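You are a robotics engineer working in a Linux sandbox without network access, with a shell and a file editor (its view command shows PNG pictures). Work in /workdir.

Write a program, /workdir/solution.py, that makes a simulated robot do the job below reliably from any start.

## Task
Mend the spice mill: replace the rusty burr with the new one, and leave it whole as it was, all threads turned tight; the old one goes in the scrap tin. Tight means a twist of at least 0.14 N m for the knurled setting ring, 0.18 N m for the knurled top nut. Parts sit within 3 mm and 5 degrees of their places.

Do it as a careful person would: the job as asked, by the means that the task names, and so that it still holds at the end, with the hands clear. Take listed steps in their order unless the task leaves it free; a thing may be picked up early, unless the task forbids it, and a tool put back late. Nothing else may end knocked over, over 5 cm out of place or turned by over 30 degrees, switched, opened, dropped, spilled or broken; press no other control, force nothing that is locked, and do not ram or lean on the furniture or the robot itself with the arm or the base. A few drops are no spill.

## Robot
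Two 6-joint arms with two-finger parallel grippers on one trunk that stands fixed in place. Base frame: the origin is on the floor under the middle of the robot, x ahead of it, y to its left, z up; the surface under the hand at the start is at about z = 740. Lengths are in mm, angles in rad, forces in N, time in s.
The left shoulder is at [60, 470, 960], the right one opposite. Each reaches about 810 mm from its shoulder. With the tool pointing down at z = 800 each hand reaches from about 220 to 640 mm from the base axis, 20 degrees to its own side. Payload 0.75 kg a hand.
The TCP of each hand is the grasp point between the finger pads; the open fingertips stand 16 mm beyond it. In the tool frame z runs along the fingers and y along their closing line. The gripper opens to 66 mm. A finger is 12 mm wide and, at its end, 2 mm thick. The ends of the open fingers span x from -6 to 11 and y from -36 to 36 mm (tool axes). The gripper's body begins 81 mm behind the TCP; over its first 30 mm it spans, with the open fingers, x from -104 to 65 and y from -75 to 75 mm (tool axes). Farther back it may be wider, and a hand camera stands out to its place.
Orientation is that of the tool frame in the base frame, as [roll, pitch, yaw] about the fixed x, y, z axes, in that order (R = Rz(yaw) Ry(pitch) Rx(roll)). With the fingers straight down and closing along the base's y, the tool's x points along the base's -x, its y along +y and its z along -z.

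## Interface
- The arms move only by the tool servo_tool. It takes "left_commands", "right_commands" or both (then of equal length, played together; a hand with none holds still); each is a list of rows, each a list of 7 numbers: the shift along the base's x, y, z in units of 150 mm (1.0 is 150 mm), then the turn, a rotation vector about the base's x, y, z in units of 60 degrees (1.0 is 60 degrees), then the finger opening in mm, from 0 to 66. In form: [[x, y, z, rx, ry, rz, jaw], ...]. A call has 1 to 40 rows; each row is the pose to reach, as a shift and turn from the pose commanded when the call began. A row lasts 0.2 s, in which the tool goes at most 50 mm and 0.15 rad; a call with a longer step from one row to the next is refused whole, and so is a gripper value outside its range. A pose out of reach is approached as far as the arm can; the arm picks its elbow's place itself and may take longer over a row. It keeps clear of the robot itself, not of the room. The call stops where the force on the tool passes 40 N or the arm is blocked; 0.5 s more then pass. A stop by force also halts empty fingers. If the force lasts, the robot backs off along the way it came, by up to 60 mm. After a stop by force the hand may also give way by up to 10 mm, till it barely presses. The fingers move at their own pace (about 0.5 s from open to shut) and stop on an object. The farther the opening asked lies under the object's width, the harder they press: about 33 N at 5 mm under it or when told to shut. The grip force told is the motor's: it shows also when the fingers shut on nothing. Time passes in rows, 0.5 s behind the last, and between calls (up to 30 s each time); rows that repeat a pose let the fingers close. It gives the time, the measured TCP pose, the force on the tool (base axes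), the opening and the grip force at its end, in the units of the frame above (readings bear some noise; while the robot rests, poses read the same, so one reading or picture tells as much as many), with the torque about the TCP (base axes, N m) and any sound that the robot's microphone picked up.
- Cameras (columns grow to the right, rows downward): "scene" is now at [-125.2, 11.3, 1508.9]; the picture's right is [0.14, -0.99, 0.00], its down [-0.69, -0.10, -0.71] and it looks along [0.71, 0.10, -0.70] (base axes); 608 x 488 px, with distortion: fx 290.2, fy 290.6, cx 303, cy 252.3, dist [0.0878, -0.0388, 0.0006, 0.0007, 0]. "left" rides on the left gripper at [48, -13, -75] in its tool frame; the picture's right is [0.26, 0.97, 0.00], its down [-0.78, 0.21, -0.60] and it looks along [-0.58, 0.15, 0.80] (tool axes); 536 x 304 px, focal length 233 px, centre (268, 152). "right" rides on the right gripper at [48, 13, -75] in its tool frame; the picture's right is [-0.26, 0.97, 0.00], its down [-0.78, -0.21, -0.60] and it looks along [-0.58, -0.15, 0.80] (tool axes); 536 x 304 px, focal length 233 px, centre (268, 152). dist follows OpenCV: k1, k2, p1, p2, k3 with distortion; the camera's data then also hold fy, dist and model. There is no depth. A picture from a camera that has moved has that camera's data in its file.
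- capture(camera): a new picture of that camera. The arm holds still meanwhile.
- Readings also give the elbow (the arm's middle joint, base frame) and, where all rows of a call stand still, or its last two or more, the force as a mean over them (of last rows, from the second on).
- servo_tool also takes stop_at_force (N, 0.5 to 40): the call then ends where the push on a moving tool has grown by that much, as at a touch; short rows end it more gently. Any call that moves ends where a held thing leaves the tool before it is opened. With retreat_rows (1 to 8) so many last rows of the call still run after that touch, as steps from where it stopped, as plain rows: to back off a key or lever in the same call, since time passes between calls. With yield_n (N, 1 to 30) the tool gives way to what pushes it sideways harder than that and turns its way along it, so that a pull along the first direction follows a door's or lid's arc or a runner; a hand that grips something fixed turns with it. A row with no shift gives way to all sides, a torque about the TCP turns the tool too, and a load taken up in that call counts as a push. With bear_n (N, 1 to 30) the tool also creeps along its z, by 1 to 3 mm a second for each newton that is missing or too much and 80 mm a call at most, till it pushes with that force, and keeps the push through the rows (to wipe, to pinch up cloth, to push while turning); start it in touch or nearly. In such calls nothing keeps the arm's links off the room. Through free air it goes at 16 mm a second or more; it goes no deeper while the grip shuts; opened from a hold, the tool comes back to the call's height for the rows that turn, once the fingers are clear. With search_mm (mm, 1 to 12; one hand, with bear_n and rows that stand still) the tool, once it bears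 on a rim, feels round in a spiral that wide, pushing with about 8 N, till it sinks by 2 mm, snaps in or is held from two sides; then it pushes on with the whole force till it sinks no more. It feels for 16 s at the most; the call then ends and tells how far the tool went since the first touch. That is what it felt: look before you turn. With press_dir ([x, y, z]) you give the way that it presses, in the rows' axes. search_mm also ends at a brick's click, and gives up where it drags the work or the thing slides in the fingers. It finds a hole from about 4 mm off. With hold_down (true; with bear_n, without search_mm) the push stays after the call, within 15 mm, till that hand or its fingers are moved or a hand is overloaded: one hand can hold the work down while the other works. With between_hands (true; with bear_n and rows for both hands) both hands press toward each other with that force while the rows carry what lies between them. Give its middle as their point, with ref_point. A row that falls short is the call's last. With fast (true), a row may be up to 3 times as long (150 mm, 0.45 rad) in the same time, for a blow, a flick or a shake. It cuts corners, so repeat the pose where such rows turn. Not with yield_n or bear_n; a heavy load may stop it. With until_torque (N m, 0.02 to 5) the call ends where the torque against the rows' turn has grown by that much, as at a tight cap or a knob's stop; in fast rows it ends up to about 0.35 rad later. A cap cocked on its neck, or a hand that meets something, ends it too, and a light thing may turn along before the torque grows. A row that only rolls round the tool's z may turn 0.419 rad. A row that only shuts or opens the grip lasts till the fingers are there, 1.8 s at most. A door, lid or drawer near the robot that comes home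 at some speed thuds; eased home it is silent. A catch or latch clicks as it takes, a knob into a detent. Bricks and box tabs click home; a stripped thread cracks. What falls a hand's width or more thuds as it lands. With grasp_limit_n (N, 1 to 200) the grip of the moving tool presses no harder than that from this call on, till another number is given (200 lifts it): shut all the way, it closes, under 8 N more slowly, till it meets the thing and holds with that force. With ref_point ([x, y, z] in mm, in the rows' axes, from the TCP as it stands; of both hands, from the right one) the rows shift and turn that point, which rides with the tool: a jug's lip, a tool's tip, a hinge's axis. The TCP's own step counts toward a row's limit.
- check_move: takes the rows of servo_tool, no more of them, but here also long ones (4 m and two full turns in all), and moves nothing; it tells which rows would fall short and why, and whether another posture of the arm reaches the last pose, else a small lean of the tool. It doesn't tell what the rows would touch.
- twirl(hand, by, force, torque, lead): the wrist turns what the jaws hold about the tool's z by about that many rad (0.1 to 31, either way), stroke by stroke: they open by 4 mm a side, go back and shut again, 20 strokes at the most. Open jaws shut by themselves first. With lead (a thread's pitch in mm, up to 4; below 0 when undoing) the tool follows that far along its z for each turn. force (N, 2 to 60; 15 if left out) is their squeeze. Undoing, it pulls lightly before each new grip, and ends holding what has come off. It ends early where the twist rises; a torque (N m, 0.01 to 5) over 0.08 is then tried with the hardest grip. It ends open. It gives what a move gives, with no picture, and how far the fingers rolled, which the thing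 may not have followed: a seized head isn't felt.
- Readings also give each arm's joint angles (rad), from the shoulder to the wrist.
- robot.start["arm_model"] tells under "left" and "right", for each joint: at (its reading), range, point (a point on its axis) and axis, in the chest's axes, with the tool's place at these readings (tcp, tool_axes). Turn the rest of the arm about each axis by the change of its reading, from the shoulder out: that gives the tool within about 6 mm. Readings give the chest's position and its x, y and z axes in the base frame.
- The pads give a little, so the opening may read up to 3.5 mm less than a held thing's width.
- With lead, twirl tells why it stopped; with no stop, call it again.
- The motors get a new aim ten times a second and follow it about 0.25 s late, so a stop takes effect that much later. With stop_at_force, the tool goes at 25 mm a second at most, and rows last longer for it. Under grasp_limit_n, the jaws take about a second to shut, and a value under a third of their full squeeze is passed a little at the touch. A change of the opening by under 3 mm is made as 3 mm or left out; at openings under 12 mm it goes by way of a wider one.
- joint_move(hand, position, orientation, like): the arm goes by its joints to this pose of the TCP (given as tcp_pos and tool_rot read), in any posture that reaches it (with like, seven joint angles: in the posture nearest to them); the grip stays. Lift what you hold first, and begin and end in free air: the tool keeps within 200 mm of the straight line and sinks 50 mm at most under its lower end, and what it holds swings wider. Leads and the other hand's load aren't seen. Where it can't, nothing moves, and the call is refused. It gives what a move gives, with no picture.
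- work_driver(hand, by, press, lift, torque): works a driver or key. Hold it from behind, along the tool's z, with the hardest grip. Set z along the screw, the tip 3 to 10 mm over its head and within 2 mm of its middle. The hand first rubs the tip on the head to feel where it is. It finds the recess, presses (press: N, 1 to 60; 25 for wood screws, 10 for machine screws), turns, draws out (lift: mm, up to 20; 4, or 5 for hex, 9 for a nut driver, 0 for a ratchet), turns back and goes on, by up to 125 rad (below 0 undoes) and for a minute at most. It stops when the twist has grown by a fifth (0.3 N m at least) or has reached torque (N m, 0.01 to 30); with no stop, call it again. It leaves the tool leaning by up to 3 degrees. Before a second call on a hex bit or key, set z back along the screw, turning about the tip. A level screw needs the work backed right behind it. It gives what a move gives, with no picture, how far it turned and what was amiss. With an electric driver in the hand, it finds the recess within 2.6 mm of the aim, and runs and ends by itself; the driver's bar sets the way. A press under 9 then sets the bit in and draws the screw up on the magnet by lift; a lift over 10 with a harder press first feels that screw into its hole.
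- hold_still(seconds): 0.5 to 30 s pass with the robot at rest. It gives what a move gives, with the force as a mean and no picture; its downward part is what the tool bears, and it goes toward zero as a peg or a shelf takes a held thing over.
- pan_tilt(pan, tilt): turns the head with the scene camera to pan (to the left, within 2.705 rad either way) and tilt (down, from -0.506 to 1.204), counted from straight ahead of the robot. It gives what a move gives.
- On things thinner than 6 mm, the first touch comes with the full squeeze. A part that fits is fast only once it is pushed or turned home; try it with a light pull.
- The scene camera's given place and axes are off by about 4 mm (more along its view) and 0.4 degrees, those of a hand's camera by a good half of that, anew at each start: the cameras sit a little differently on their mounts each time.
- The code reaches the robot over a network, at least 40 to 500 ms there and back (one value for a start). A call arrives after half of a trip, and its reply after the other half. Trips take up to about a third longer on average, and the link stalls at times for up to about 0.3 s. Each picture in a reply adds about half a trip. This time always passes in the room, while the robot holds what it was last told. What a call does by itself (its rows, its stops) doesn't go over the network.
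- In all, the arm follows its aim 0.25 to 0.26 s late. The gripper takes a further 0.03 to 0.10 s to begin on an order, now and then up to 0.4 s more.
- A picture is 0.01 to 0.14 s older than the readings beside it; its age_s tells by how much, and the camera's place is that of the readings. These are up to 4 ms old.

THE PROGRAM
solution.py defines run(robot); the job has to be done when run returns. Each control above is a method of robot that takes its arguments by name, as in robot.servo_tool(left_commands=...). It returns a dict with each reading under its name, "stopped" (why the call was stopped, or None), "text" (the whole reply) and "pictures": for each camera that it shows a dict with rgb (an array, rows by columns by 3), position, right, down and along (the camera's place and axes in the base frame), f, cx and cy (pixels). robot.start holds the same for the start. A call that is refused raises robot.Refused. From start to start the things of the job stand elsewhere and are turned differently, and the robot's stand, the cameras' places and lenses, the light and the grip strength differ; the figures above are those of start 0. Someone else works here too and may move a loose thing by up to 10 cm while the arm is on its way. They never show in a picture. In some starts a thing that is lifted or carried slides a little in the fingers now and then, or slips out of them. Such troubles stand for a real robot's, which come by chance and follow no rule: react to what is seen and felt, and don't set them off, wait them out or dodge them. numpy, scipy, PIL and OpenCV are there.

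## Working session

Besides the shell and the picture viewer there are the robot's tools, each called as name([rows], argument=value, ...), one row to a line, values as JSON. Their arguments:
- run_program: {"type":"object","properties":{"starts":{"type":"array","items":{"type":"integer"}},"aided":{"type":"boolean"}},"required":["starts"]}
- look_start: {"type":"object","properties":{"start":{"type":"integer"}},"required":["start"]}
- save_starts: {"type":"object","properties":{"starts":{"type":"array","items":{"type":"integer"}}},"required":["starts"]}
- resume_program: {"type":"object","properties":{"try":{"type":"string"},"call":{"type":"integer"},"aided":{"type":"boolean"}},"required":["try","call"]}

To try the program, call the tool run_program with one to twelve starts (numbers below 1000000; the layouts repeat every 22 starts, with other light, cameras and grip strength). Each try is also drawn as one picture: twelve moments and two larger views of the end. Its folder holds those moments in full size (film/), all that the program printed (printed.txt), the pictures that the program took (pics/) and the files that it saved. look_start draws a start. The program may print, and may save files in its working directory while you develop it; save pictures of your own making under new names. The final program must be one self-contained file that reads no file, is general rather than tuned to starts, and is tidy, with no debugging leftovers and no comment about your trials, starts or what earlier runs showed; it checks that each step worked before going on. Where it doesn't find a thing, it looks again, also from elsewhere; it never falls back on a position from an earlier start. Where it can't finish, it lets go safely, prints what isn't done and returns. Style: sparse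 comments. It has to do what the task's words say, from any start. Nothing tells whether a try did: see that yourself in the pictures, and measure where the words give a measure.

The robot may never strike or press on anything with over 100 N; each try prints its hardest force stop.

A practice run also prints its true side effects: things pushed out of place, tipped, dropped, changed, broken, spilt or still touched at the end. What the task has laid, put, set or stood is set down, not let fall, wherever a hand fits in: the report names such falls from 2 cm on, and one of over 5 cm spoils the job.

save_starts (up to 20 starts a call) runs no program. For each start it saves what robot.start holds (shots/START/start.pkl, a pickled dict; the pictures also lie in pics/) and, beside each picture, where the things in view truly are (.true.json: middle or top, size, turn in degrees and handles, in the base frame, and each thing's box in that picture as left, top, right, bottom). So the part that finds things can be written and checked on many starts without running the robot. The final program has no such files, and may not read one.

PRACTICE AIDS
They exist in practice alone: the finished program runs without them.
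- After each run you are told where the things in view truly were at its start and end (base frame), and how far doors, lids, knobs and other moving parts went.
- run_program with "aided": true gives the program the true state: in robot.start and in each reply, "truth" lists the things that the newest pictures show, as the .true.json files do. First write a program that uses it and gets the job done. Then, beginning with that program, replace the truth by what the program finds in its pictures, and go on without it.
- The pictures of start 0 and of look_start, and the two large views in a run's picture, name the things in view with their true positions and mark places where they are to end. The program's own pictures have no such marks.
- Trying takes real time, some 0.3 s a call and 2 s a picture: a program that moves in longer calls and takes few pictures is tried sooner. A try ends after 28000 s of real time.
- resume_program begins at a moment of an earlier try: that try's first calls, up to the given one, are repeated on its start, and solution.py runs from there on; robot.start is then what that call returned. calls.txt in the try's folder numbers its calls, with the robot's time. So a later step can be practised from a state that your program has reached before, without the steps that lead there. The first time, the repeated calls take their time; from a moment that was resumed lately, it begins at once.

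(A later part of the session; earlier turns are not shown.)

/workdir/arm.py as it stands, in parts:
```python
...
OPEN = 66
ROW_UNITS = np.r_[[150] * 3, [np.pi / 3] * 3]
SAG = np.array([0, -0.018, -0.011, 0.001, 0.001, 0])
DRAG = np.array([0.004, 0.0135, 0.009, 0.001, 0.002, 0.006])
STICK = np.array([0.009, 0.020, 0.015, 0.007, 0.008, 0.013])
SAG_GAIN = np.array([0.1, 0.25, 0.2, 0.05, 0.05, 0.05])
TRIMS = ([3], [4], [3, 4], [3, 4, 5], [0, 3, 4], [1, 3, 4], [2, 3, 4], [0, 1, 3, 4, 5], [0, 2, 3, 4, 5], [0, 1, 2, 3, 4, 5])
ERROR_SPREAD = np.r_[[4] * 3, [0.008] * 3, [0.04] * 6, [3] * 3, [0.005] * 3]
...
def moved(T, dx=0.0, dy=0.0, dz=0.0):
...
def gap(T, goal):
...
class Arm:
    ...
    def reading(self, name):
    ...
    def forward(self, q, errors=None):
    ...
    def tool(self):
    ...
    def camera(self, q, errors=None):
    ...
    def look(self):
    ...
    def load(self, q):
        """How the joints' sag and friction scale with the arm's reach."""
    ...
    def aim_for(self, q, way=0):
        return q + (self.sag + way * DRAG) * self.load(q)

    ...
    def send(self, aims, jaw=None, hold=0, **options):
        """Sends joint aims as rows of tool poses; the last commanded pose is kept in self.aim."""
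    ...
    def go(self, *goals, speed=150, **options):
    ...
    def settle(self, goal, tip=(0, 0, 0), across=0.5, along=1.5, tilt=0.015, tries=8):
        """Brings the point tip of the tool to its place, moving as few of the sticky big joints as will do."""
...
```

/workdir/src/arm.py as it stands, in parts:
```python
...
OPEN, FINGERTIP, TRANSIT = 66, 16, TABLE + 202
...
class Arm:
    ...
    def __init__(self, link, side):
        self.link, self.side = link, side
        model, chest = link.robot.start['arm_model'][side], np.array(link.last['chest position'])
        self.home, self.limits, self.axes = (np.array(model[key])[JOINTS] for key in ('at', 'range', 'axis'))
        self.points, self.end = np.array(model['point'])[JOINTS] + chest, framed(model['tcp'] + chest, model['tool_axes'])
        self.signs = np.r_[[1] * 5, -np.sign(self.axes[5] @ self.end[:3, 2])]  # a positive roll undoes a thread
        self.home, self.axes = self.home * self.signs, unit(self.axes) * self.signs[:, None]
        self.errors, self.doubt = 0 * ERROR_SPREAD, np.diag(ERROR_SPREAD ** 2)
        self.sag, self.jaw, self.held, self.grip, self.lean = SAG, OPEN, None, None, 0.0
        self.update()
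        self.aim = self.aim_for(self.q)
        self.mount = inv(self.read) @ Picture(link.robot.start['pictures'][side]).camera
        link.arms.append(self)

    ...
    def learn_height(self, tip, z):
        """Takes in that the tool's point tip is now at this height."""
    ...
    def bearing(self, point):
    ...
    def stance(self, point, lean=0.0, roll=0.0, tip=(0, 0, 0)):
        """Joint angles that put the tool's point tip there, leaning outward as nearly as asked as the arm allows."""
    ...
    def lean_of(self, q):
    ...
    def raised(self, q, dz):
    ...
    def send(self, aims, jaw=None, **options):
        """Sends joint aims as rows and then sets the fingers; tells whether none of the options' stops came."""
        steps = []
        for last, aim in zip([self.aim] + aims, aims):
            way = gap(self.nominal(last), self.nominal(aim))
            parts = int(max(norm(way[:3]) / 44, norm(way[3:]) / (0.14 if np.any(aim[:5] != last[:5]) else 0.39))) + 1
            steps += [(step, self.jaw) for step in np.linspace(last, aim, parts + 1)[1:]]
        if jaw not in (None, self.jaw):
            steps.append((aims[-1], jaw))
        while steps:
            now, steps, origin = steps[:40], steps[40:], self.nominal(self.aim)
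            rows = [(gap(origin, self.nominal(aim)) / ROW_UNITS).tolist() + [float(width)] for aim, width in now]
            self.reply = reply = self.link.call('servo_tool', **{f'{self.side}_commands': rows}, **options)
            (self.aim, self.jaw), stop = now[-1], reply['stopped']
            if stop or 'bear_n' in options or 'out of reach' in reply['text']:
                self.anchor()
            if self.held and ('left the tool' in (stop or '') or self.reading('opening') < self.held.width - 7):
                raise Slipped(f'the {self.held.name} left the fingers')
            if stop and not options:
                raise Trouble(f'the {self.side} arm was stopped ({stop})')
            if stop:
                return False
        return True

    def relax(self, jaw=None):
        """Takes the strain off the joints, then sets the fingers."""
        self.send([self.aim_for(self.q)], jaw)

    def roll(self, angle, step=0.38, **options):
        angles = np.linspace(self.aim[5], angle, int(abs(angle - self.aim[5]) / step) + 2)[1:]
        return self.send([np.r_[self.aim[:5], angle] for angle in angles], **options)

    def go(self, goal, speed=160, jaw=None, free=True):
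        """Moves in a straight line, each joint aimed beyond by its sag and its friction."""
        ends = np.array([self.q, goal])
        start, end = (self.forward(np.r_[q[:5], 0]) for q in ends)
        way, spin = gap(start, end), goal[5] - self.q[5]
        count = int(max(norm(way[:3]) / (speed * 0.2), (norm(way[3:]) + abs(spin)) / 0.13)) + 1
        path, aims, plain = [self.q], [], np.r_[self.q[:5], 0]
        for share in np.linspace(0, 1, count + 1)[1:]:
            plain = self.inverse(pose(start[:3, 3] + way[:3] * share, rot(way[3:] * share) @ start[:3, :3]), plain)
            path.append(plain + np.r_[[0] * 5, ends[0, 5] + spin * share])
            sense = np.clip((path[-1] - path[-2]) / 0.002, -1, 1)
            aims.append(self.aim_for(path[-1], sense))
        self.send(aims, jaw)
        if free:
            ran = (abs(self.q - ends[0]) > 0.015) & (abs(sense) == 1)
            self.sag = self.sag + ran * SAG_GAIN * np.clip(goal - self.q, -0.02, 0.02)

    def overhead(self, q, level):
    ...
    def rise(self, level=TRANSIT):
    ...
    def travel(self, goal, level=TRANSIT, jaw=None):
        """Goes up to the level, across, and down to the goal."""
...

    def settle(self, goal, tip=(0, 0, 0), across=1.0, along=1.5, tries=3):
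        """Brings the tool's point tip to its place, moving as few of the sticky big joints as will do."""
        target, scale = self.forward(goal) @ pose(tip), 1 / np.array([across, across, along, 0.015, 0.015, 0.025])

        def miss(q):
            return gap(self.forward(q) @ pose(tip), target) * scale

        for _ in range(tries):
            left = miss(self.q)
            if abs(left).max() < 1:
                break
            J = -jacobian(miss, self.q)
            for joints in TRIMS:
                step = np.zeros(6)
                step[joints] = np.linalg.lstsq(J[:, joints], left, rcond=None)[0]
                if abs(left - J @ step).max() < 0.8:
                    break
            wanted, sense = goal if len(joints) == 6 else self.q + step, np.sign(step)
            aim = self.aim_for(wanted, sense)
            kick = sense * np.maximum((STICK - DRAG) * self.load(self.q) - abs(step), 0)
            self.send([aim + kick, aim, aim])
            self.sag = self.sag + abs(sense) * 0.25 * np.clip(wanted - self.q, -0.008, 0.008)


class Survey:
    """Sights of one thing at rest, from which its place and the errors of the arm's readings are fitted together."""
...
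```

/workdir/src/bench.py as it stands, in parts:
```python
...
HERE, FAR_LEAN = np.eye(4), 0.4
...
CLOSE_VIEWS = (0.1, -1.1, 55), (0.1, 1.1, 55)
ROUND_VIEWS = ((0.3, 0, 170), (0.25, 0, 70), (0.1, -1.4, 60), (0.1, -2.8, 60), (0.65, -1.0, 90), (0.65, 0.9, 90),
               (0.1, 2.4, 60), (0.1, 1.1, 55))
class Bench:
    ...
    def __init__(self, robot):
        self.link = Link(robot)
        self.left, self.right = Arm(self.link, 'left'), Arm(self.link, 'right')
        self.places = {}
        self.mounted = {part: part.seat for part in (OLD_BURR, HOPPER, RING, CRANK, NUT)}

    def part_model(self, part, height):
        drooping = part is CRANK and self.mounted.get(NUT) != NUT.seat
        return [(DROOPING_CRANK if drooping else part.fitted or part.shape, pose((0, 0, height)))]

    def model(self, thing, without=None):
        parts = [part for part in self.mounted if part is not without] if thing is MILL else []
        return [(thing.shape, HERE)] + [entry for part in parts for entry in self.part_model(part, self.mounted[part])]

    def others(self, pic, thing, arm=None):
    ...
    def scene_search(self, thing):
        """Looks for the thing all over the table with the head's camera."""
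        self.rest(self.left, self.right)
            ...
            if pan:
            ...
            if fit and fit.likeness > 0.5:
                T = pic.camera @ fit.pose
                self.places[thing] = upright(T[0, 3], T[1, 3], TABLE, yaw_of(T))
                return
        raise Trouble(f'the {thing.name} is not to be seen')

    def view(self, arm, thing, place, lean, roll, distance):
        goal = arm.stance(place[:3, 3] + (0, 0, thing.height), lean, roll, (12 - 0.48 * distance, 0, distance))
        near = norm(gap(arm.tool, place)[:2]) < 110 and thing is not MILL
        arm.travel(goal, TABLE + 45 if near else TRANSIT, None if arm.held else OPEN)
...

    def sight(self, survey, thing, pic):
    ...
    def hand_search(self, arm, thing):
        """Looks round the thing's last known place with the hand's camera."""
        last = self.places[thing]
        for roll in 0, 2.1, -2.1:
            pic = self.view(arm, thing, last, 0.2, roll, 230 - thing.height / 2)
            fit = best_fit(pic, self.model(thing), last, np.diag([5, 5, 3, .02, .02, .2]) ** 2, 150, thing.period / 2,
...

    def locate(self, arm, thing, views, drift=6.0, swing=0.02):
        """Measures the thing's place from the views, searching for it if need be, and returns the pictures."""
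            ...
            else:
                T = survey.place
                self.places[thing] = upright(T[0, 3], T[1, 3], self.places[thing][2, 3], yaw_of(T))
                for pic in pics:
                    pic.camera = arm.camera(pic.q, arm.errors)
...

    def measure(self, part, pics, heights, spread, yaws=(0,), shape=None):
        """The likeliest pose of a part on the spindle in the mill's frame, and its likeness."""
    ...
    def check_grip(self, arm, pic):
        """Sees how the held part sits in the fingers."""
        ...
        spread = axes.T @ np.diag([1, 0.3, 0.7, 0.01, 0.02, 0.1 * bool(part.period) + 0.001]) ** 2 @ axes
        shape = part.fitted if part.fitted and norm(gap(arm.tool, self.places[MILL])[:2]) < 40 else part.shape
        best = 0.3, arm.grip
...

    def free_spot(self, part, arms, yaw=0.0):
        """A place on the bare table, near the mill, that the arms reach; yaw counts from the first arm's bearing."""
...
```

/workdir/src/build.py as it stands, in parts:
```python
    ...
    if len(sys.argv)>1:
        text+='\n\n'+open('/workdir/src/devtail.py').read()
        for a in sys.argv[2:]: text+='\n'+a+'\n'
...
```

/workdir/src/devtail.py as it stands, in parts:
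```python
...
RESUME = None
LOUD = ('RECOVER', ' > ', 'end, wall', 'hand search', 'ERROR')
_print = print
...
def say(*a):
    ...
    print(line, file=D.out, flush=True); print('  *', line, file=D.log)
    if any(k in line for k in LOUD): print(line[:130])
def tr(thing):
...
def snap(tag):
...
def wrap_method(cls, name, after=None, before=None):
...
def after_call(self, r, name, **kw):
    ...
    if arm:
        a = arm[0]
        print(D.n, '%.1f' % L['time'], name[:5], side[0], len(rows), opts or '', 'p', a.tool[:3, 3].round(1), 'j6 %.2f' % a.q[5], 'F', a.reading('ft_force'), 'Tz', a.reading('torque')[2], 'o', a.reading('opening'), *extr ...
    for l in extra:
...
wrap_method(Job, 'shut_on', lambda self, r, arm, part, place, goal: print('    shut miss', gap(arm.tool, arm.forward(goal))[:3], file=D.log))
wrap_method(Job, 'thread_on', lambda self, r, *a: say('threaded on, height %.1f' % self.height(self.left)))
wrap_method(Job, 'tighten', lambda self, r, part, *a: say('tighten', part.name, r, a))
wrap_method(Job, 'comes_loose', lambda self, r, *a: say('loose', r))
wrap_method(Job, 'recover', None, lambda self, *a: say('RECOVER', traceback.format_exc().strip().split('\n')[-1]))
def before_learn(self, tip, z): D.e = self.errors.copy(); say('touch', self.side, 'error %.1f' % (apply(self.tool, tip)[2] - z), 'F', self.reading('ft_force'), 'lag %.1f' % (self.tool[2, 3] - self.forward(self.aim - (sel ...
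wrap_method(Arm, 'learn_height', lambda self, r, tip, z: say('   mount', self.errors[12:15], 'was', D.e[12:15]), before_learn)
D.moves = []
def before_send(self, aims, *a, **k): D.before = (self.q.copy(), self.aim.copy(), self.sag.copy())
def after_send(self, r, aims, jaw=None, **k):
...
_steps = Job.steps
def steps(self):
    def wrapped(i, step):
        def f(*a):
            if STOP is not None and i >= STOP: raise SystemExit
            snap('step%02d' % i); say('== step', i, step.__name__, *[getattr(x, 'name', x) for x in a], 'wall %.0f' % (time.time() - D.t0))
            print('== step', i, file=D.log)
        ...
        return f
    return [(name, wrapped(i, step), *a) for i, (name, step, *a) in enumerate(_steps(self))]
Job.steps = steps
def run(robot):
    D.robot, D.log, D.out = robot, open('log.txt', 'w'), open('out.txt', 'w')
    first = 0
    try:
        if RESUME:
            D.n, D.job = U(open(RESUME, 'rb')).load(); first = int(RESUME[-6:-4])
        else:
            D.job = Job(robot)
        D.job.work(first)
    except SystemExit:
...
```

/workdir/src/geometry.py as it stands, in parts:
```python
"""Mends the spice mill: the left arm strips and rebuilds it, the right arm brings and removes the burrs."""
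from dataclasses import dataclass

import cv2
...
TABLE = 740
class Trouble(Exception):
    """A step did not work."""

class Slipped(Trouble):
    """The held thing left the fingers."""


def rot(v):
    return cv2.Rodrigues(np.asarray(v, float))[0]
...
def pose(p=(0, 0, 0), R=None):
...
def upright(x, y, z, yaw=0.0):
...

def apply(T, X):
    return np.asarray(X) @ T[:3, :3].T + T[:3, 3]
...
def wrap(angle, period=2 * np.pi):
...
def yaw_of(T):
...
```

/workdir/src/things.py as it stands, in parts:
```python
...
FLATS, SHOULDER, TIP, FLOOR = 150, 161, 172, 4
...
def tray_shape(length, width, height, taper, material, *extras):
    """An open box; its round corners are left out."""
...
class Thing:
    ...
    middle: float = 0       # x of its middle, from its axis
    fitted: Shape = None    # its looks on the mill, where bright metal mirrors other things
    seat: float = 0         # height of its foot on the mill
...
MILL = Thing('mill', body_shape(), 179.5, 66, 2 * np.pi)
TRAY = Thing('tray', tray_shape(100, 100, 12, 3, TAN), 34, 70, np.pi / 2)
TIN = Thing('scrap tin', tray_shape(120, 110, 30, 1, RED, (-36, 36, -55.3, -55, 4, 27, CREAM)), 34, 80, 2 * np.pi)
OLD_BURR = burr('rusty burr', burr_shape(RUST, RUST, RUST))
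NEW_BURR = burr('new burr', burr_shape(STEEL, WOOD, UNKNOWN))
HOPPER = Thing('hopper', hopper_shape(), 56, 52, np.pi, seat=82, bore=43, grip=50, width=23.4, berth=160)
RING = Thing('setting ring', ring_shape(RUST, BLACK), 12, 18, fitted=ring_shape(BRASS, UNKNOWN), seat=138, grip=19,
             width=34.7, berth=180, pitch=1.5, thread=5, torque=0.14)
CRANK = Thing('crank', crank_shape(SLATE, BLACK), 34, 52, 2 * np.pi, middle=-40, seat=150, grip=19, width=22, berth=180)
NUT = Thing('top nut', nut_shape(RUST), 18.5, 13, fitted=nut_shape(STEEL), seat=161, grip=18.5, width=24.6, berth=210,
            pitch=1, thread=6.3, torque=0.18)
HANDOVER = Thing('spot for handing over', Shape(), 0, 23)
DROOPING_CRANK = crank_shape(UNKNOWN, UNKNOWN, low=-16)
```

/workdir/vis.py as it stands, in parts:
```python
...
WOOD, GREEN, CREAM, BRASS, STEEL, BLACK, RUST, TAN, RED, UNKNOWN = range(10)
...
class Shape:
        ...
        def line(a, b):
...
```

```bash
cd /workdir/src; mkdir -p ../old/v1; cp *.py ../old/v1/; python - <<'E'
import re
def sub(path, a, b):
    t=open(path).read(); assert t.count(a)==1,(path,a,t.count(a)); open(path,'w').write(t.replace(a,b))
A='arm.py'
sub(A,"""SAG = np.array([0, -0.018, -0.011, 0.001, 0.001, 0])
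DRAG = np.array([0.004, 0.0135, 0.009, 0.001, 0.002, 0.006])
STICK = np.array([0.009, 0.020, 0.015, 0.007, 0.008, 0.013])
SAG_GAIN = np.array([0.1, 0.25, 0.2, 0.05, 0.05, 0.05])
""","""SAG = np.array([0, -0.0225, -0.012, 0.003, 0.0045, 0])
DRAG = np.array([0.0035, 0.0135, 0.008, 0.001, 0.0015, 0.005])
STICK = np.array([0.009, 0.020, 0.014, 0.006, 0.007, 0.012])
""")
sub(A,"self.sag, self.jaw, self.held, self.grip, self.lean = SAG, OPEN, None, None, 0.0","self.jaw, self.held, self.grip, self.lean = OPEN, None, None, 0.0")
sub(A,"return q + (self.sag + way * DRAG) * self.load(q)","return q + (SAG + way * DRAG) * self.load(q)")
sub(A,"""            if self.held and ('left the tool' in (stop or '') or self.reading('opening') < self.held.width - 7):
                raise Slipped(f'the {self.held.name} left the fingers')
""","""            if self.has_dropped():
                raise Trouble(f'the {self.held.name} left the fingers')
""")
sub(A,"""    def relax(self, jaw=None):""","""    def has_dropped(self):
        return self.held and self.reading('opening') < self.held.width - 7

    def relax(self, jaw=None):""")
sub(A,"def go(self, goal, speed=160, jaw=None, free=True):","def go(self, goal, speed=160, jaw=None):")
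sub(A,"""            sense = np.clip((path[-1] - path[-2]) / 0.002, -1, 1)
            aims.append(self.aim_for(path[-1], sense))
        self.send(aims, jaw)
        if free:
            ran = (abs(self.q - ends[0]) > 0.015) & (abs(sense) == 1)
            self.sag = self.sag + ran * SAG_GAIN * np.clip(goal - self.q, -0.02, 0.02)
""","""            aims.append(self.aim_for(path[-1], np.clip((path[-1] - path[-2]) / 0.002, -1, 1)))
        self.send(aims + aims[-1:], jaw)

    def meets(self, goal, speed=25):
        \"\"\"Goes down to the goal; tells whether something holds the tool back.\"\"\"
        self.go(goal, speed)
        lag = self.tool[2, 3] - self.forward(goal)[2, 3]
        return lag > 0.5 and lag + self.reading('ft_force')[2] > 9

    def lower(self, goal, depth):
        \"\"\"Goes to the goal and on down in small steps, till something bears the tool.\"\"\"
        return any(self.meets(self.raised(goal, -dz)) for dz in np.arange(0, depth, 3.5))
""")
sub(A,"across=1.0, along=1.5, tries=3):","across=1.0, along=1.5):")
sub(A,"""        for _ in range(tries):
            left = miss(self.q)
            if abs(left).max() < 1:
                break
""","""        extra = np.zeros(6)
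        for patience in 1, 1, 1.2, 1.5, 2, 2.5:
            left = miss(self.q)
            if abs(left).max() < patience:
                break
""")
sub(A,"aim = self.aim_for(wanted, sense)\n","aim = self.aim_for(wanted, sense) + extra\n")
sub(A,"            self.sag = self.sag + abs(sense) * 0.25 * np.clip(wanted - self.q, -0.008, 0.008)","            extra += abs(sense) * 0.35 * np.clip(wanted - self.q, -0.008, 0.008)")
sub('geometry.py','''class Slipped(Trouble):
    """The held thing left the fingers."""


''','')
sub('geometry.py',"from dataclasses import dataclass\n","from contextlib import suppress\nfrom dataclasses import dataclass\n")
sub('geometry.py',"def apply(T, X):","def apart(A, B):\n    return norm(A[:2, 3] - B[:2, 3])\n\n\ndef apply(T, X):")
T='things.py'
sub(T,"grip=50, width=23.4","grip=50, width=22.6")
sub(T,"seat=150, grip=19, width=22","seat=150, grip=20.5, width=22")
B='bench.py'
sub(B,"self.mounted = {part: part.seat for part in (OLD_BURR, HOPPER, RING, CRANK, NUT)}","self.mounted = {part: upright(0, 0, part.seat) for part in (OLD_BURR, HOPPER, RING, CRANK, NUT)}")
sub(B,"""    def part_model(self, part, height):
        drooping = part is CRANK and self.mounted.get(NUT) != NUT.seat
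        return [(DROOPING_CRANK if drooping else part.fitted or part.shape, pose((0, 0, height)))]

    def model(self, thing, without=None):
        parts = [part for part in self.mounted if part is not without] if thing is MILL else []
        return [(thing.shape, HERE)] + [entry for part in parts for entry in self.part_model(part, self.mounted[part])]
""","""    def looks(self, part):
        clamped = NUT in self.mounted and self.mounted[NUT][2, 3] == NUT.seat
        return DROOPING_CRANK if part is CRANK and not clamped else part.fitted or part.shape

    def model(self, thing, without=None):
        parts = [part for part in self.mounted if part is not without] if thing is MILL else []
        return [(thing.shape, HERE)] + [(self.looks(part), self.mounted[part]) for part in parts]

    def lies_in(self, T, box, margin=0):
        return box in self.places and np.all(abs(apply(inv(self.places[box]), T[:3, 3])[:2]) < box.inside - margin)

    def note(self, thing, T):
        \"\"\"Records that the thing stands upright under T, on the table or in the tray or the tin.\"\"\"
        boxed = thing.width and (self.lies_in(T, TRAY) or self.lies_in(T, TIN))
        self.places[thing] = upright(T[0, 3], T[1, 3], TABLE + FLOOR * bool(boxed), yaw_of(T))
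""")
sub(B,"""                T = pic.camera @ fit.pose
                self.places[thing] = upright(T[0, 3], T[1, 3], TABLE, yaw_of(T))
                return
""","""                return self.note(thing, pic.camera @ fit.pose)
""")
sub(B,"""                T = pic.camera @ fit.pose
                self.places[thing] = upright(T[0, 3], T[1, 3], last[2, 3], yaw_of(T))
                return
""","""                return self.note(thing, pic.camera @ fit.pose)
""")
sub(B,"""                T = survey.place
                self.places[thing] = upright(T[0, 3], T[1, 3], self.places[thing][2, 3], yaw_of(T))
""","""                self.note(thing, survey.place)
""")
sub(B,"near = norm(gap(arm.tool, place)[:2]) < 110 and thing is not MILL","near = apart(arm.tool, place) < 110 and thing is not MILL")
sub(B,"norm(gap(arm.tool, self.places[MILL])[:2]) < 40","apart(arm.tool, self.places[MILL]) < 40")
sub(B,"for roll in 0, 2.1, -2.1:\n            pic = self.view(arm, thing, last, 0.2, roll,","for roll in np.array([0, 1, -1]) * (2.1 if last[0, 3] < 590 else 0.9):\n            pic = self.view(arm, thing, last, 0.2, roll,")
sub(T,"    fitted: Shape = None ","    inside: np.ndarray = 0  # half the length and width of its floor\n    fitted: Shape = None ")
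sub(T,"TRAY = Thing('tray', tray_shape(100, 100, 12, 3, TAN), 34, 70, np.pi / 2)","TRAY = Thing('tray', tray_shape(100, 100, 12, 3, TAN), 34, 70, np.pi / 2, inside=np.array([47, 47]))")
sub(T,"34, 80, 2 * np.pi)\n","34, 80, 2 * np.pi,\n            inside=np.array([57, 52]))\n")
E
cat > job.py <<'E'
from bench import *

STROKE, SLACK, ATTEMPTS = 2.7, 19, 5


class Job(Bench):
    def __init__(self, robot):
        super().__init__(robot)
        self.lost = []

    def steps(self):
        steps = [('find the mill, the tray and the tin', self.overview), ('find the new burr', self.find_spare),
                 ('measure the mill', self.measure_mill)]
        steps += [(f'take off the {part.name}', self.take_off, part) for part in (NUT, CRANK, RING, HOPPER, OLD_BURR)]
        steps += [('put the rusty burr in the scrap tin', self.scrap), ('fetch the new burr', self.fetch)]
        steps += [(f'fit the {part.name}', self.put_on, part) for part in (NEW_BURR, HOPPER, RING, CRANK, NUT)]
        return steps + [('set the crank straight', self.straighten)]

    def overview(self):
        for thing in MILL, TRAY, TIN:
            self.scene_search(thing)

    def find_spare(self):
        self.locate(self.right, TRAY, ROUND_VIEWS, swing=0.15)
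        self.note(NEW_BURR, self.places[TRAY])
        self.locate(self.right, NEW_BURR, CLOSE_VIEWS)
        self.touch(self.right, self.places[NEW_BURR][:3, 3], OPEN)
        self.rest(self.right)

    def measure_mill(self):
        self.locate(self.left, MILL, ROUND_VIEWS, swing=1.1)
        self.places[HANDOVER] = self.free_spot(OLD_BURR, (self.left, self.right))
        self.touch(self.left, self.on_mill(MILL.height)[:3, 3], 0)

    def touch(self, arm, point, jaw):
        """Touches a surface of known height with the fingertips, to learn how far they are from the camera."""
        tip = np.array([4, 0, FINGERTIP])
        above = arm.stance(point + (0, 0, 14), 0, 0, tip)
        arm.travel(above, point[2] + 50, jaw)
        arm.settle(above, tip, across=1.5, along=4)
        if not arm.lower(arm.raised(above, -12), 18) or abs(apply(arm.tool, tip)[2] - point[2]) > 11:
            raise Trouble('the fingertips did not touch where they should')
        arm.learn_height(tip, point[2])
        arm.go(arm.raised(above, 35), 80, OPEN)

    # Gripping and letting go

    def roll_for(self, arm, part, place, back=None):
        """The wrist's roll for gripping a part, such that it can also be held at the pose back."""
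        if not part.period:
            return 0.0
        rolls = np.array([[wrap(yaw_of(T) + flip - arm.bearing(T[:3, 3])) for T in (place, place if back is None else back)]
                          for flip in (0, np.pi)])
        return rolls[abs(rolls).max(1).argmin(), 0]

    def gripping(self, arm, part, place, roll, lean=None):
        pads = (1 if part.pitch else 2.5, 0, 10)
        return arm.stance(apply(place, (0, 0, part.grip - 10)), part.lean if lean is None else lean, roll, pads)

    def holding(self, arm, place, roll=None):
        """The stance that holds the part upright at the place, turned like it unless a roll is given."""
        mouth = (0, 0, arm.held.bore)
        if roll is None:
            turn = yaw_of(arm.tool @ arm.grip) - arm.bearing((arm.tool @ arm.grip)[:3, 3]) - arm.q[5]
            roll = wrap(yaw_of(place) - arm.bearing(place[:3, 3]) - turn) if arm.held.period else 0.0
        return arm.stance(apply(place, mouth), arm.lean, np.clip(roll, -2.95, 2.95), apply(arm.grip, mouth))

    def shut_on(self, arm, part, place, goal):
        """Grips the part, trying higher if the fingers meet something wider and lower if they miss it."""
        for _ in range(3):
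            arm.settle(goal, (0, 0, 10))
            if norm(gap(arm.tool, arm.forward(goal))[:3]) > 7:
                raise Trouble(f'the fingers did not get round the {part.name}')
            arm.relax(jaw=0)
            excess = arm.reading('opening') - part.width
            if abs(excess) < 3:
                arm.held, arm.grip, arm.lean = part, inv(arm.tool) @ place, arm.lean_of(goal)
                arm.grip[1, 3] = 0
                return
            arm.let_go(part.width + SLACK)
            goal = arm.raised(goal, 3 * np.sign(excess))
        raise Trouble(f'the fingers missed the {part.name}')

    def grasp(self, arm, part, place, roll, lean=None):
        goal = self.gripping(arm, part, place, roll, lean)
        arm.travel(arm.raised(goal, 6), TRANSIT if part in self.mounted else place[2, 3] + part.height + 25,
                   part.width + SLACK)
        arm.go(goal, 30)
        self.shut_on(arm, part, place, goal)

    def release(self, arm):
        arm.let_go(arm.held.width + SLACK)

    def pick(self, arm, part, lean=None):
        self.rest(*(other for other in self.link.arms if other is not arm))
        roll = self.roll_for(arm, part, self.places[part], self.places[MILL])
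        self.locate(arm, part, ((0.1, roll, 200), (0.1, roll, 45)), drift=8, swing=0.08)
        self.grasp(arm, part, self.places[part], self.roll_for(arm, part, self.places[part], self.places[MILL]), lean)
        arm.rise()

    def set_down(self, arm, place):
        part = arm.held
        arm.travel(self.holding(arm, moved(place, dz=22)))
        self.check_grip(arm, arm.look())
        if not arm.lower(self.holding(arm, moved(place, dz=-2)), 16) or abs(self.height(arm) + TABLE - place[2, 3]) > 10:
            raise Trouble(f'the {part.name} did not come to rest where it should')
        self.note(part, arm.tool @ arm.grip)
        self.release(arm)
        self.locate(arm, part, ((arm.lean, arm.q[5], 45),), drift=3, swing=0.05)

    def lay_aside(self, arm):
        part, T = arm.held, arm.tool @ arm.grip
        arms = [arm]
        if part in (OLD_BURR, NEW_BURR):
            self.places.pop(HANDOVER, None)
            arms = self.link.arms
        self.set_down(arm, self.free_spot(part, arms, yaw_of(T) - arm.bearing(T[:3, 3])))

    # Taking the mill apart

    def on_mill(self, height):
        return moved(self.places[MILL], dz=height)

    def height(self, arm):
        return (arm.tool @ arm.grip)[2, 3] - TABLE

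    def regrip(self, part, roll):
        self.release(self.left)
        self.left.roll(roll)
        place = self.places[MILL] @ self.mounted[part]
        self.shut_on(self.left, part, place, self.gripping(self.left, part, place, roll))

    def wound(self, part, angle):
        """Records that the part was turned on its thread by this angle; tells whether it is at the top."""
        top = part.seat + part.thread
        height = np.clip(self.mounted[part][2, 3] + part.pitch * angle / 2 / np.pi, part.seat, top)
        self.mounted[part] = upright(0, 0, height)
        return height == top

    def comes_loose(self):
        """Pulls lightly at the held part, and lets up if it stays."""
        arm = self.left
        z = arm.tool[2, 3]
        for pull in 7, 11:
            arm.go(arm.raised(arm.q, z + pull - arm.tool[2, 3]), 20)
            if arm.tool[2, 3] > z + 4:
                return True
            if arm.reading('ft_force')[2] < -6:
                break
        arm.relax()
        return False

    def unscrew(self, part):
        self.grasp(self.left, part, self.places[MILL] @ self.mounted[part], -STROKE)
        for _ in range(16):
            self.left.roll(STROKE)
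            if self.wound(part, 2 * STROKE) and self.comes_loose():
                return
            self.regrip(part, -STROKE)
        raise Trouble(f'the {part.name} does not come loose')

    def lift_off(self):
        arm = self.left
        arm.go(self.holding(arm, self.on_mill(TIP - arm.held.bore + 10), arm.q[5]), 70)
        del self.mounted[arm.held]
        arm.rise()

    def take_off(self, part):
        arm = self.left
        if part in self.mounted:
            self.locate(arm, MILL, CLOSE_VIEWS[::-1], drift=3)
            if part.pitch:
                self.unscrew(part)
            else:
                place = self.places[MILL] @ self.mounted[part]
                self.grasp(arm, part, place, self.roll_for(arm, part, place))
            self.lift_off()
            self.lay_aside(arm)

    # The burrs

    def scrap(self):
        arm = self.right
        self.scene_search(TIN)
        self.locate(arm, TIN, ((FAR_LEAN, 0, 190), (FAR_LEAN, 0, 90)), drift=10, swing=0.15)
        self.pick(arm, OLD_BURR, arm.lean_of(self.gripping(arm, OLD_BURR, self.places[TIN], 0, FAR_LEAN)))
        self.set_down(arm, moved(self.places[TIN], dz=FLOOR))
        self.locate(arm, TIN, ((FAR_LEAN, 0, 90),), drift=4, swing=0.05)
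        if not self.lies_in(self.places[OLD_BURR], TIN, 15):
            raise Trouble('the rusty burr is not in the tin')

    def fetch(self):
        self.locate(self.right, TRAY, ((0.25, 0, 170),), drift=6, swing=0.05)
        self.pick(self.right, NEW_BURR, FAR_LEAN)
        self.lay_aside(self.right)
        self.rest(self.right)
        self.locate(self.left, MILL, CLOSE_VIEWS, drift=3)

    # Putting the mill together

    def over_spindle(self, height):
        return self.holding(self.left, self.on_mill(height), STROKE if self.left.held.pitch else None)

    def line_up(self, part):
        """Brings the held part's bore just over the spindle's tip."""
        arm, entry = self.left, TIP - part.bore
        arm.travel(self.over_spindle(entry + 30))
        pic = arm.look()
        self.check_grip(arm, pic)
        survey = Survey(arm, self.places[MILL], (2, 2, 0.3, 0.001, 0.001, 0.004))
        if self.sight(survey, MILL, pic):
            self.note(MILL, survey.place)
        else:
            self.locate(arm, MILL, CLOSE_VIEWS, drift=3)
            arm.travel(self.over_spindle(entry + 30))
        arm.go(self.over_spindle(entry + 6), 60)
        arm.settle(self.over_spindle(entry + 6), apply(arm.grip, (0, 0, part.bore)), across=0.8, along=2.5)

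    def feel(self):
        """Lets the arm feel for the hole; tells whether the part sank."""
        arm = self.left
        arm.send([arm.aim] * 3, bear_n=6, search_mm=4, press_dir=[0, 0, -1])
        return 'sank' in arm.reply['text']

    def slide_down(self, part):
        """Lowers the part past the spindle's steps, till it is pressed lightly on its seat or its thread."""
        arm, rest = self.left, part.seat + part.thread
        self.mounted[part] = upright(0, 0, rest)
        past = [step - part.bore - 7 for step in (TIP, SHOULDER, FLATS) if step - part.bore - 7 > rest]
        for height in past + [rest - 3, rest - 6, rest - 9, rest - 9]:
            if height < self.height(arm) and arm.meets(self.over_spindle(height), 20 if height > 100 else 40):
                if self.height(arm) < rest + 2:
                    return
                if not self.feel():
                    break
        if abs(self.height(arm) - rest) > 4.5:
            raise Trouble(f'the {part.name} does not go down the spindle')
        arm.lower(arm.raised(arm.q, -4), 8)

    def catch_thread(self, part):
        arm = self.left
        for _ in range(2):
            arm.roll(-STROKE, 0.3)
            if not self.comes_loose():
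                return
            arm.roll(STROKE)
            arm.lower(self.over_spindle(part.seat + part.thread), 8)
            self.feel()
            arm.lower(arm.raised(arm.q, -4), 8)
        raise Trouble(f'the {part.name} does not catch its thread')

    def screw_down(self, part):
        arm, free, turned_from = self.left, [], STROKE
        for _ in range(16):
            self.wound(part, arm.q[5] - turned_from)
            if arm.q[5] < -1.2:
                self.regrip(part, STROKE)
            turned_from = arm.q[5]
            if arm.roll(-STROKE, 0.3, until_torque=0.1):
                free.append(float(arm.reading('torque')[2]))
            elif self.tighten(part, np.clip(np.mean(free or [0.07]), 0.04, 0.1)):
                self.wound(part, arm.q[5] - turned_from)
                return
        raise Trouble(f'the {part.name} does not get tight')

    def tighten(self, part, friction):
        """Turns on in small steps till the twist is safely over what is asked."""
        arm, twists = self.left, [0]
        if arm.q[5] < -1.2:
            self.regrip(part, STROKE)
        for _ in range(12):
            arm.roll(arm.aim[5] - 0.11)
            twists.append(arm.reading('torque')[2] - friction)
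            if np.mean(twists[-2:]) > part.torque + 0.07:
                return True
        return np.mean(sorted(twists)[-3:]) > part.torque + 0.02

    def put_on(self, part):
        arm = self.left
        self.take_off(part)
        self.pick(arm, part)
        if arm.lean > 2.5 * part.lean + 0.03:
            raise Trouble(f'the {part.name} lay too far away for an upright grip')
        self.line_up(part)
        self.slide_down(part)
        if part.pitch:
            self.catch_thread(part)
            self.screw_down(part)
        self.release(arm)
        self.mounted[part] = upright(0, 0, part.seat)
        pics = self.locate(arm, MILL, CLOSE_VIEWS, drift=3)
        likeness, T = self.measure(part, pics, (part.seat, part.seat + 6), (0.5, 0.5, 4, 0.02, 0.02, 0.05))

    def straighten(self):
        arm = self.left
        for _ in range(4):
            pics = self.locate(arm, MILL, CLOSE_VIEWS, drift=3, swing=0.002)
            _, T = self.measure(CRANK, pics, (CRANK.seat,), (0.3, 0.3, 0.5, 0.005, 0.005, 0.08), (-0.08, 0, 0.08))
            if abs(yaw_of(T)) < 0.035:
                return
            knob = self.on_mill(CRANK.seat) @ upright(0, 0, 0, -0.2 * yaw_of(T)) @ pose((-80, 0, 24))
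            goal = arm.stance(knob[:3, 3], 0, self.roll_for(arm, CRANK, knob), (2.5, 0, 10))
            arm.travel(goal, jaw=52)
            arm.settle(goal, (0, 0, 10))
            arm.relax(jaw=0)
            arm.let_go(52)

    # When a step fails

    def find(self, arm, part):
        """Looks for a part that fell: on the spindle if it fell near it, else on the table."""
        if arm is self.left and apart(self.places[part], self.places[MILL]) < 60:
            pics = [self.view(arm, MILL, self.places[MILL], *view) for view in CLOSE_VIEWS]
            heights = [h for h in (FLATS - part.bore, SHOULDER - part.bore) if h > part.seat + part.thread]
            likeness, T = self.measure(part, pics, heights + [part.seat + part.thread], (0.5, 0.5, 4, 0.05, 0.05, 0.1))
            if likeness > 0.4:
                self.mounted[part] = upright(0, 0, T[2, 3], yaw_of(T))
                return
        self.hand_search(arm, part)
        self.locate(arm, part, ((0.1, 0, 120),), drift=8, swing=0.2)

    def free_hand(self, arm):
        """Sets down what the hand holds, or leaves it on the mill, and goes up."""
        part = arm.held
        if arm.has_dropped():
            self.mounted.pop(part, None)
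            self.note(part, arm.tool @ arm.grip)
            self.lost.append((arm, part))
        elif part and (part not in self.mounted or self.comes_loose()):
            if part in self.mounted:
                self.lift_off()
            self.lay_aside(arm)
        arm.let_go(min(OPEN, arm.reading('opening') + SLACK))
        arm.rise()

    def recover(self):
        for arm in self.link.arms:
            self.free_hand(arm)
        while self.lost:
            self.find(*self.lost[-1])
            self.lost.pop()

    def attempt(self, name, step, *arguments):
        for failures in range(ATTEMPTS):
            try:
                if failures:
                    self.recover()
                step(*arguments)
                return True
            except (Trouble, np.linalg.LinAlgError) as trouble:
                print(f'Trying to {name}: {trouble}.')
        return False

    def withdraw(self):
        for arm in self.link.arms:
            with suppress(Trouble):
                self.free_hand(arm)
            with suppress(Trouble):
                if arm.held and not arm.has_dropped():
                    arm.lower(arm.q, 300)
                arm.let_go(OPEN)
                self.rest(arm)

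    def work(self):
        steps = self.steps()
        while steps and self.attempt(*steps[0]):
            steps.pop(0)
        self.withdraw()
        print('Not done: ' + '; '.join(step[0] for step in steps) + '.' if steps else 'The mill is mended.')


def run(robot):
    Job(robot).work()
E
python - <<'E'
def sub(path, a, b):
    t=open(path).read(); assert t.count(a)==1,(path,a,t.count(a)); open(path,'w').write(t.replace(a,b))
sub('arm.py',"    def roll(self, angle,","""    def let_go(self, jaw):
        self.held = None
        self.relax(jaw)

    def roll(self, angle,""")
D='devtail.py'
t=open(D).read()
t=t.replace("self.aim - (self.sag - DRAG * 0) * self.load(self.q)","self.aim - SAG * self.load(self.q)").replace("self.sag.copy()","SAG")
t=t.replace("wrap_method(Job, 'thread_on', lambda self, r, *a: say('threaded on, height %.1f' % self.height(self.left)))",
"""wrap_method(Job, 'slide_down', lambda self, r, part: say('slid down', part.name, 'height error %.1f' % (self.height(self.left) - part.seat - part.thread), 'F', self.left.reading('ft_force')))
wrap_method(Job, 'feel', lambda self, r: say('feel', r, 'height %.1f' % self.height(self.left)), lambda self: say('blocked at %.1f' % self.height(self.left)))
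wrap_method(Job, 'screw_down', lambda self, r, part: say('screwed', part.name, 'left %.1f' % (self.mounted[part][2, 3] - part.seat)))
wrap_method(Job, 'find', lambda self, r, arm, part: say('FOUND', part.name, 'on mill' if part in self.mounted else 'on table', tr(part)), lambda self, *a: snap('lost'))
def print(*a, **k):
    if k or not D.job: return _print(*a, **k)
    say('PRINT', *a)
    if sys.exc_info()[0]: traceback.print_exc(file=D.log)
    if len(D.job.link.last) and 'Trying' in a[0]: snap('fail%02d' % D.step)""")
t=t.replace("wrap_method(Job, 'recover', None, lambda self, *a: say('RECOVER', traceback.format_exc().strip().split('\\n')[-1]))\n","")
t=t.replace("if any(k in line for k in LOUD): print(line[:130])","if any(k in line for k in LOUD): _print(line[:130])")
t=t.replace("LOUD = ('RECOVER', ' > ', 'end, wall', 'hand search', 'ERROR')","LOUD = ('PRINT', 'FOUND', 'ERROR')")
t=t.replace("            snap('step%02d' % i); say(","            D.step = i; snap('step%02d' % i); say(")
t=t.replace("enumerate(_steps(self))]","enumerate(_steps(self))][D.first:]")
t=t.replace("    first = 0\n","    D.first = 0\n").replace("first = int(RESUME[-6:-4])","D.first = D.step = int(RESUME[-6:-4])\n            if 'fail' in RESUME: D.job.recover()").replace("D.job.work(first)","D.job.work()")
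t=t.replace("lambda self, *a: snap('lost'))","None)")
open(D,'w').write(t)
E
cd ..; python src/build.py dev; timeout 600 python src/_smoke.py 2>&1 | tail; tail -n 5 tmp/smoke/out.txt
```

```text
1418 lines
#55 0s PRINT Trying to find the new burr: the fingertips did not touch where they should.
#104 0s PRINT Trying to find the new burr: the fingertips did not touch where they should.
#153 0s PRINT Trying to find the new burr: the fingertips did not touch where they should.
#202 0s PRINT Trying to find the new burr: the fingertips did not touch where they should.
#251 0s PRINT Trying to find the new burr: the fingertips did not touch where they should.
#257 0s PRINT Not done: find the new burr; measure the mill; take off the top nut; take off the crank; take off the setting ring; 
#234 0s located tray [392.6 -66.3 740.0] yaw -8.3 tilt 0.0 
#241 0s located new burr [389.3 -65.5 744.0] yaw -8.3 tilt 0.0 
#251 0s PRINT Trying to find the new burr: the fingertips did not touch where they should.
#257 0s PRINT Not done: find the new burr; measure the mill; take off the top nut; take off the crank; take off the setting ring; take off the hopper; take off the rusty burr; put the rusty burr in the scrap tin; fetch the new burr; fit the new burr; fit the hopper; fit the setting ring; fit the crank; fit the top nut; set the crank straight.
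#257 0s end, wall 18
```

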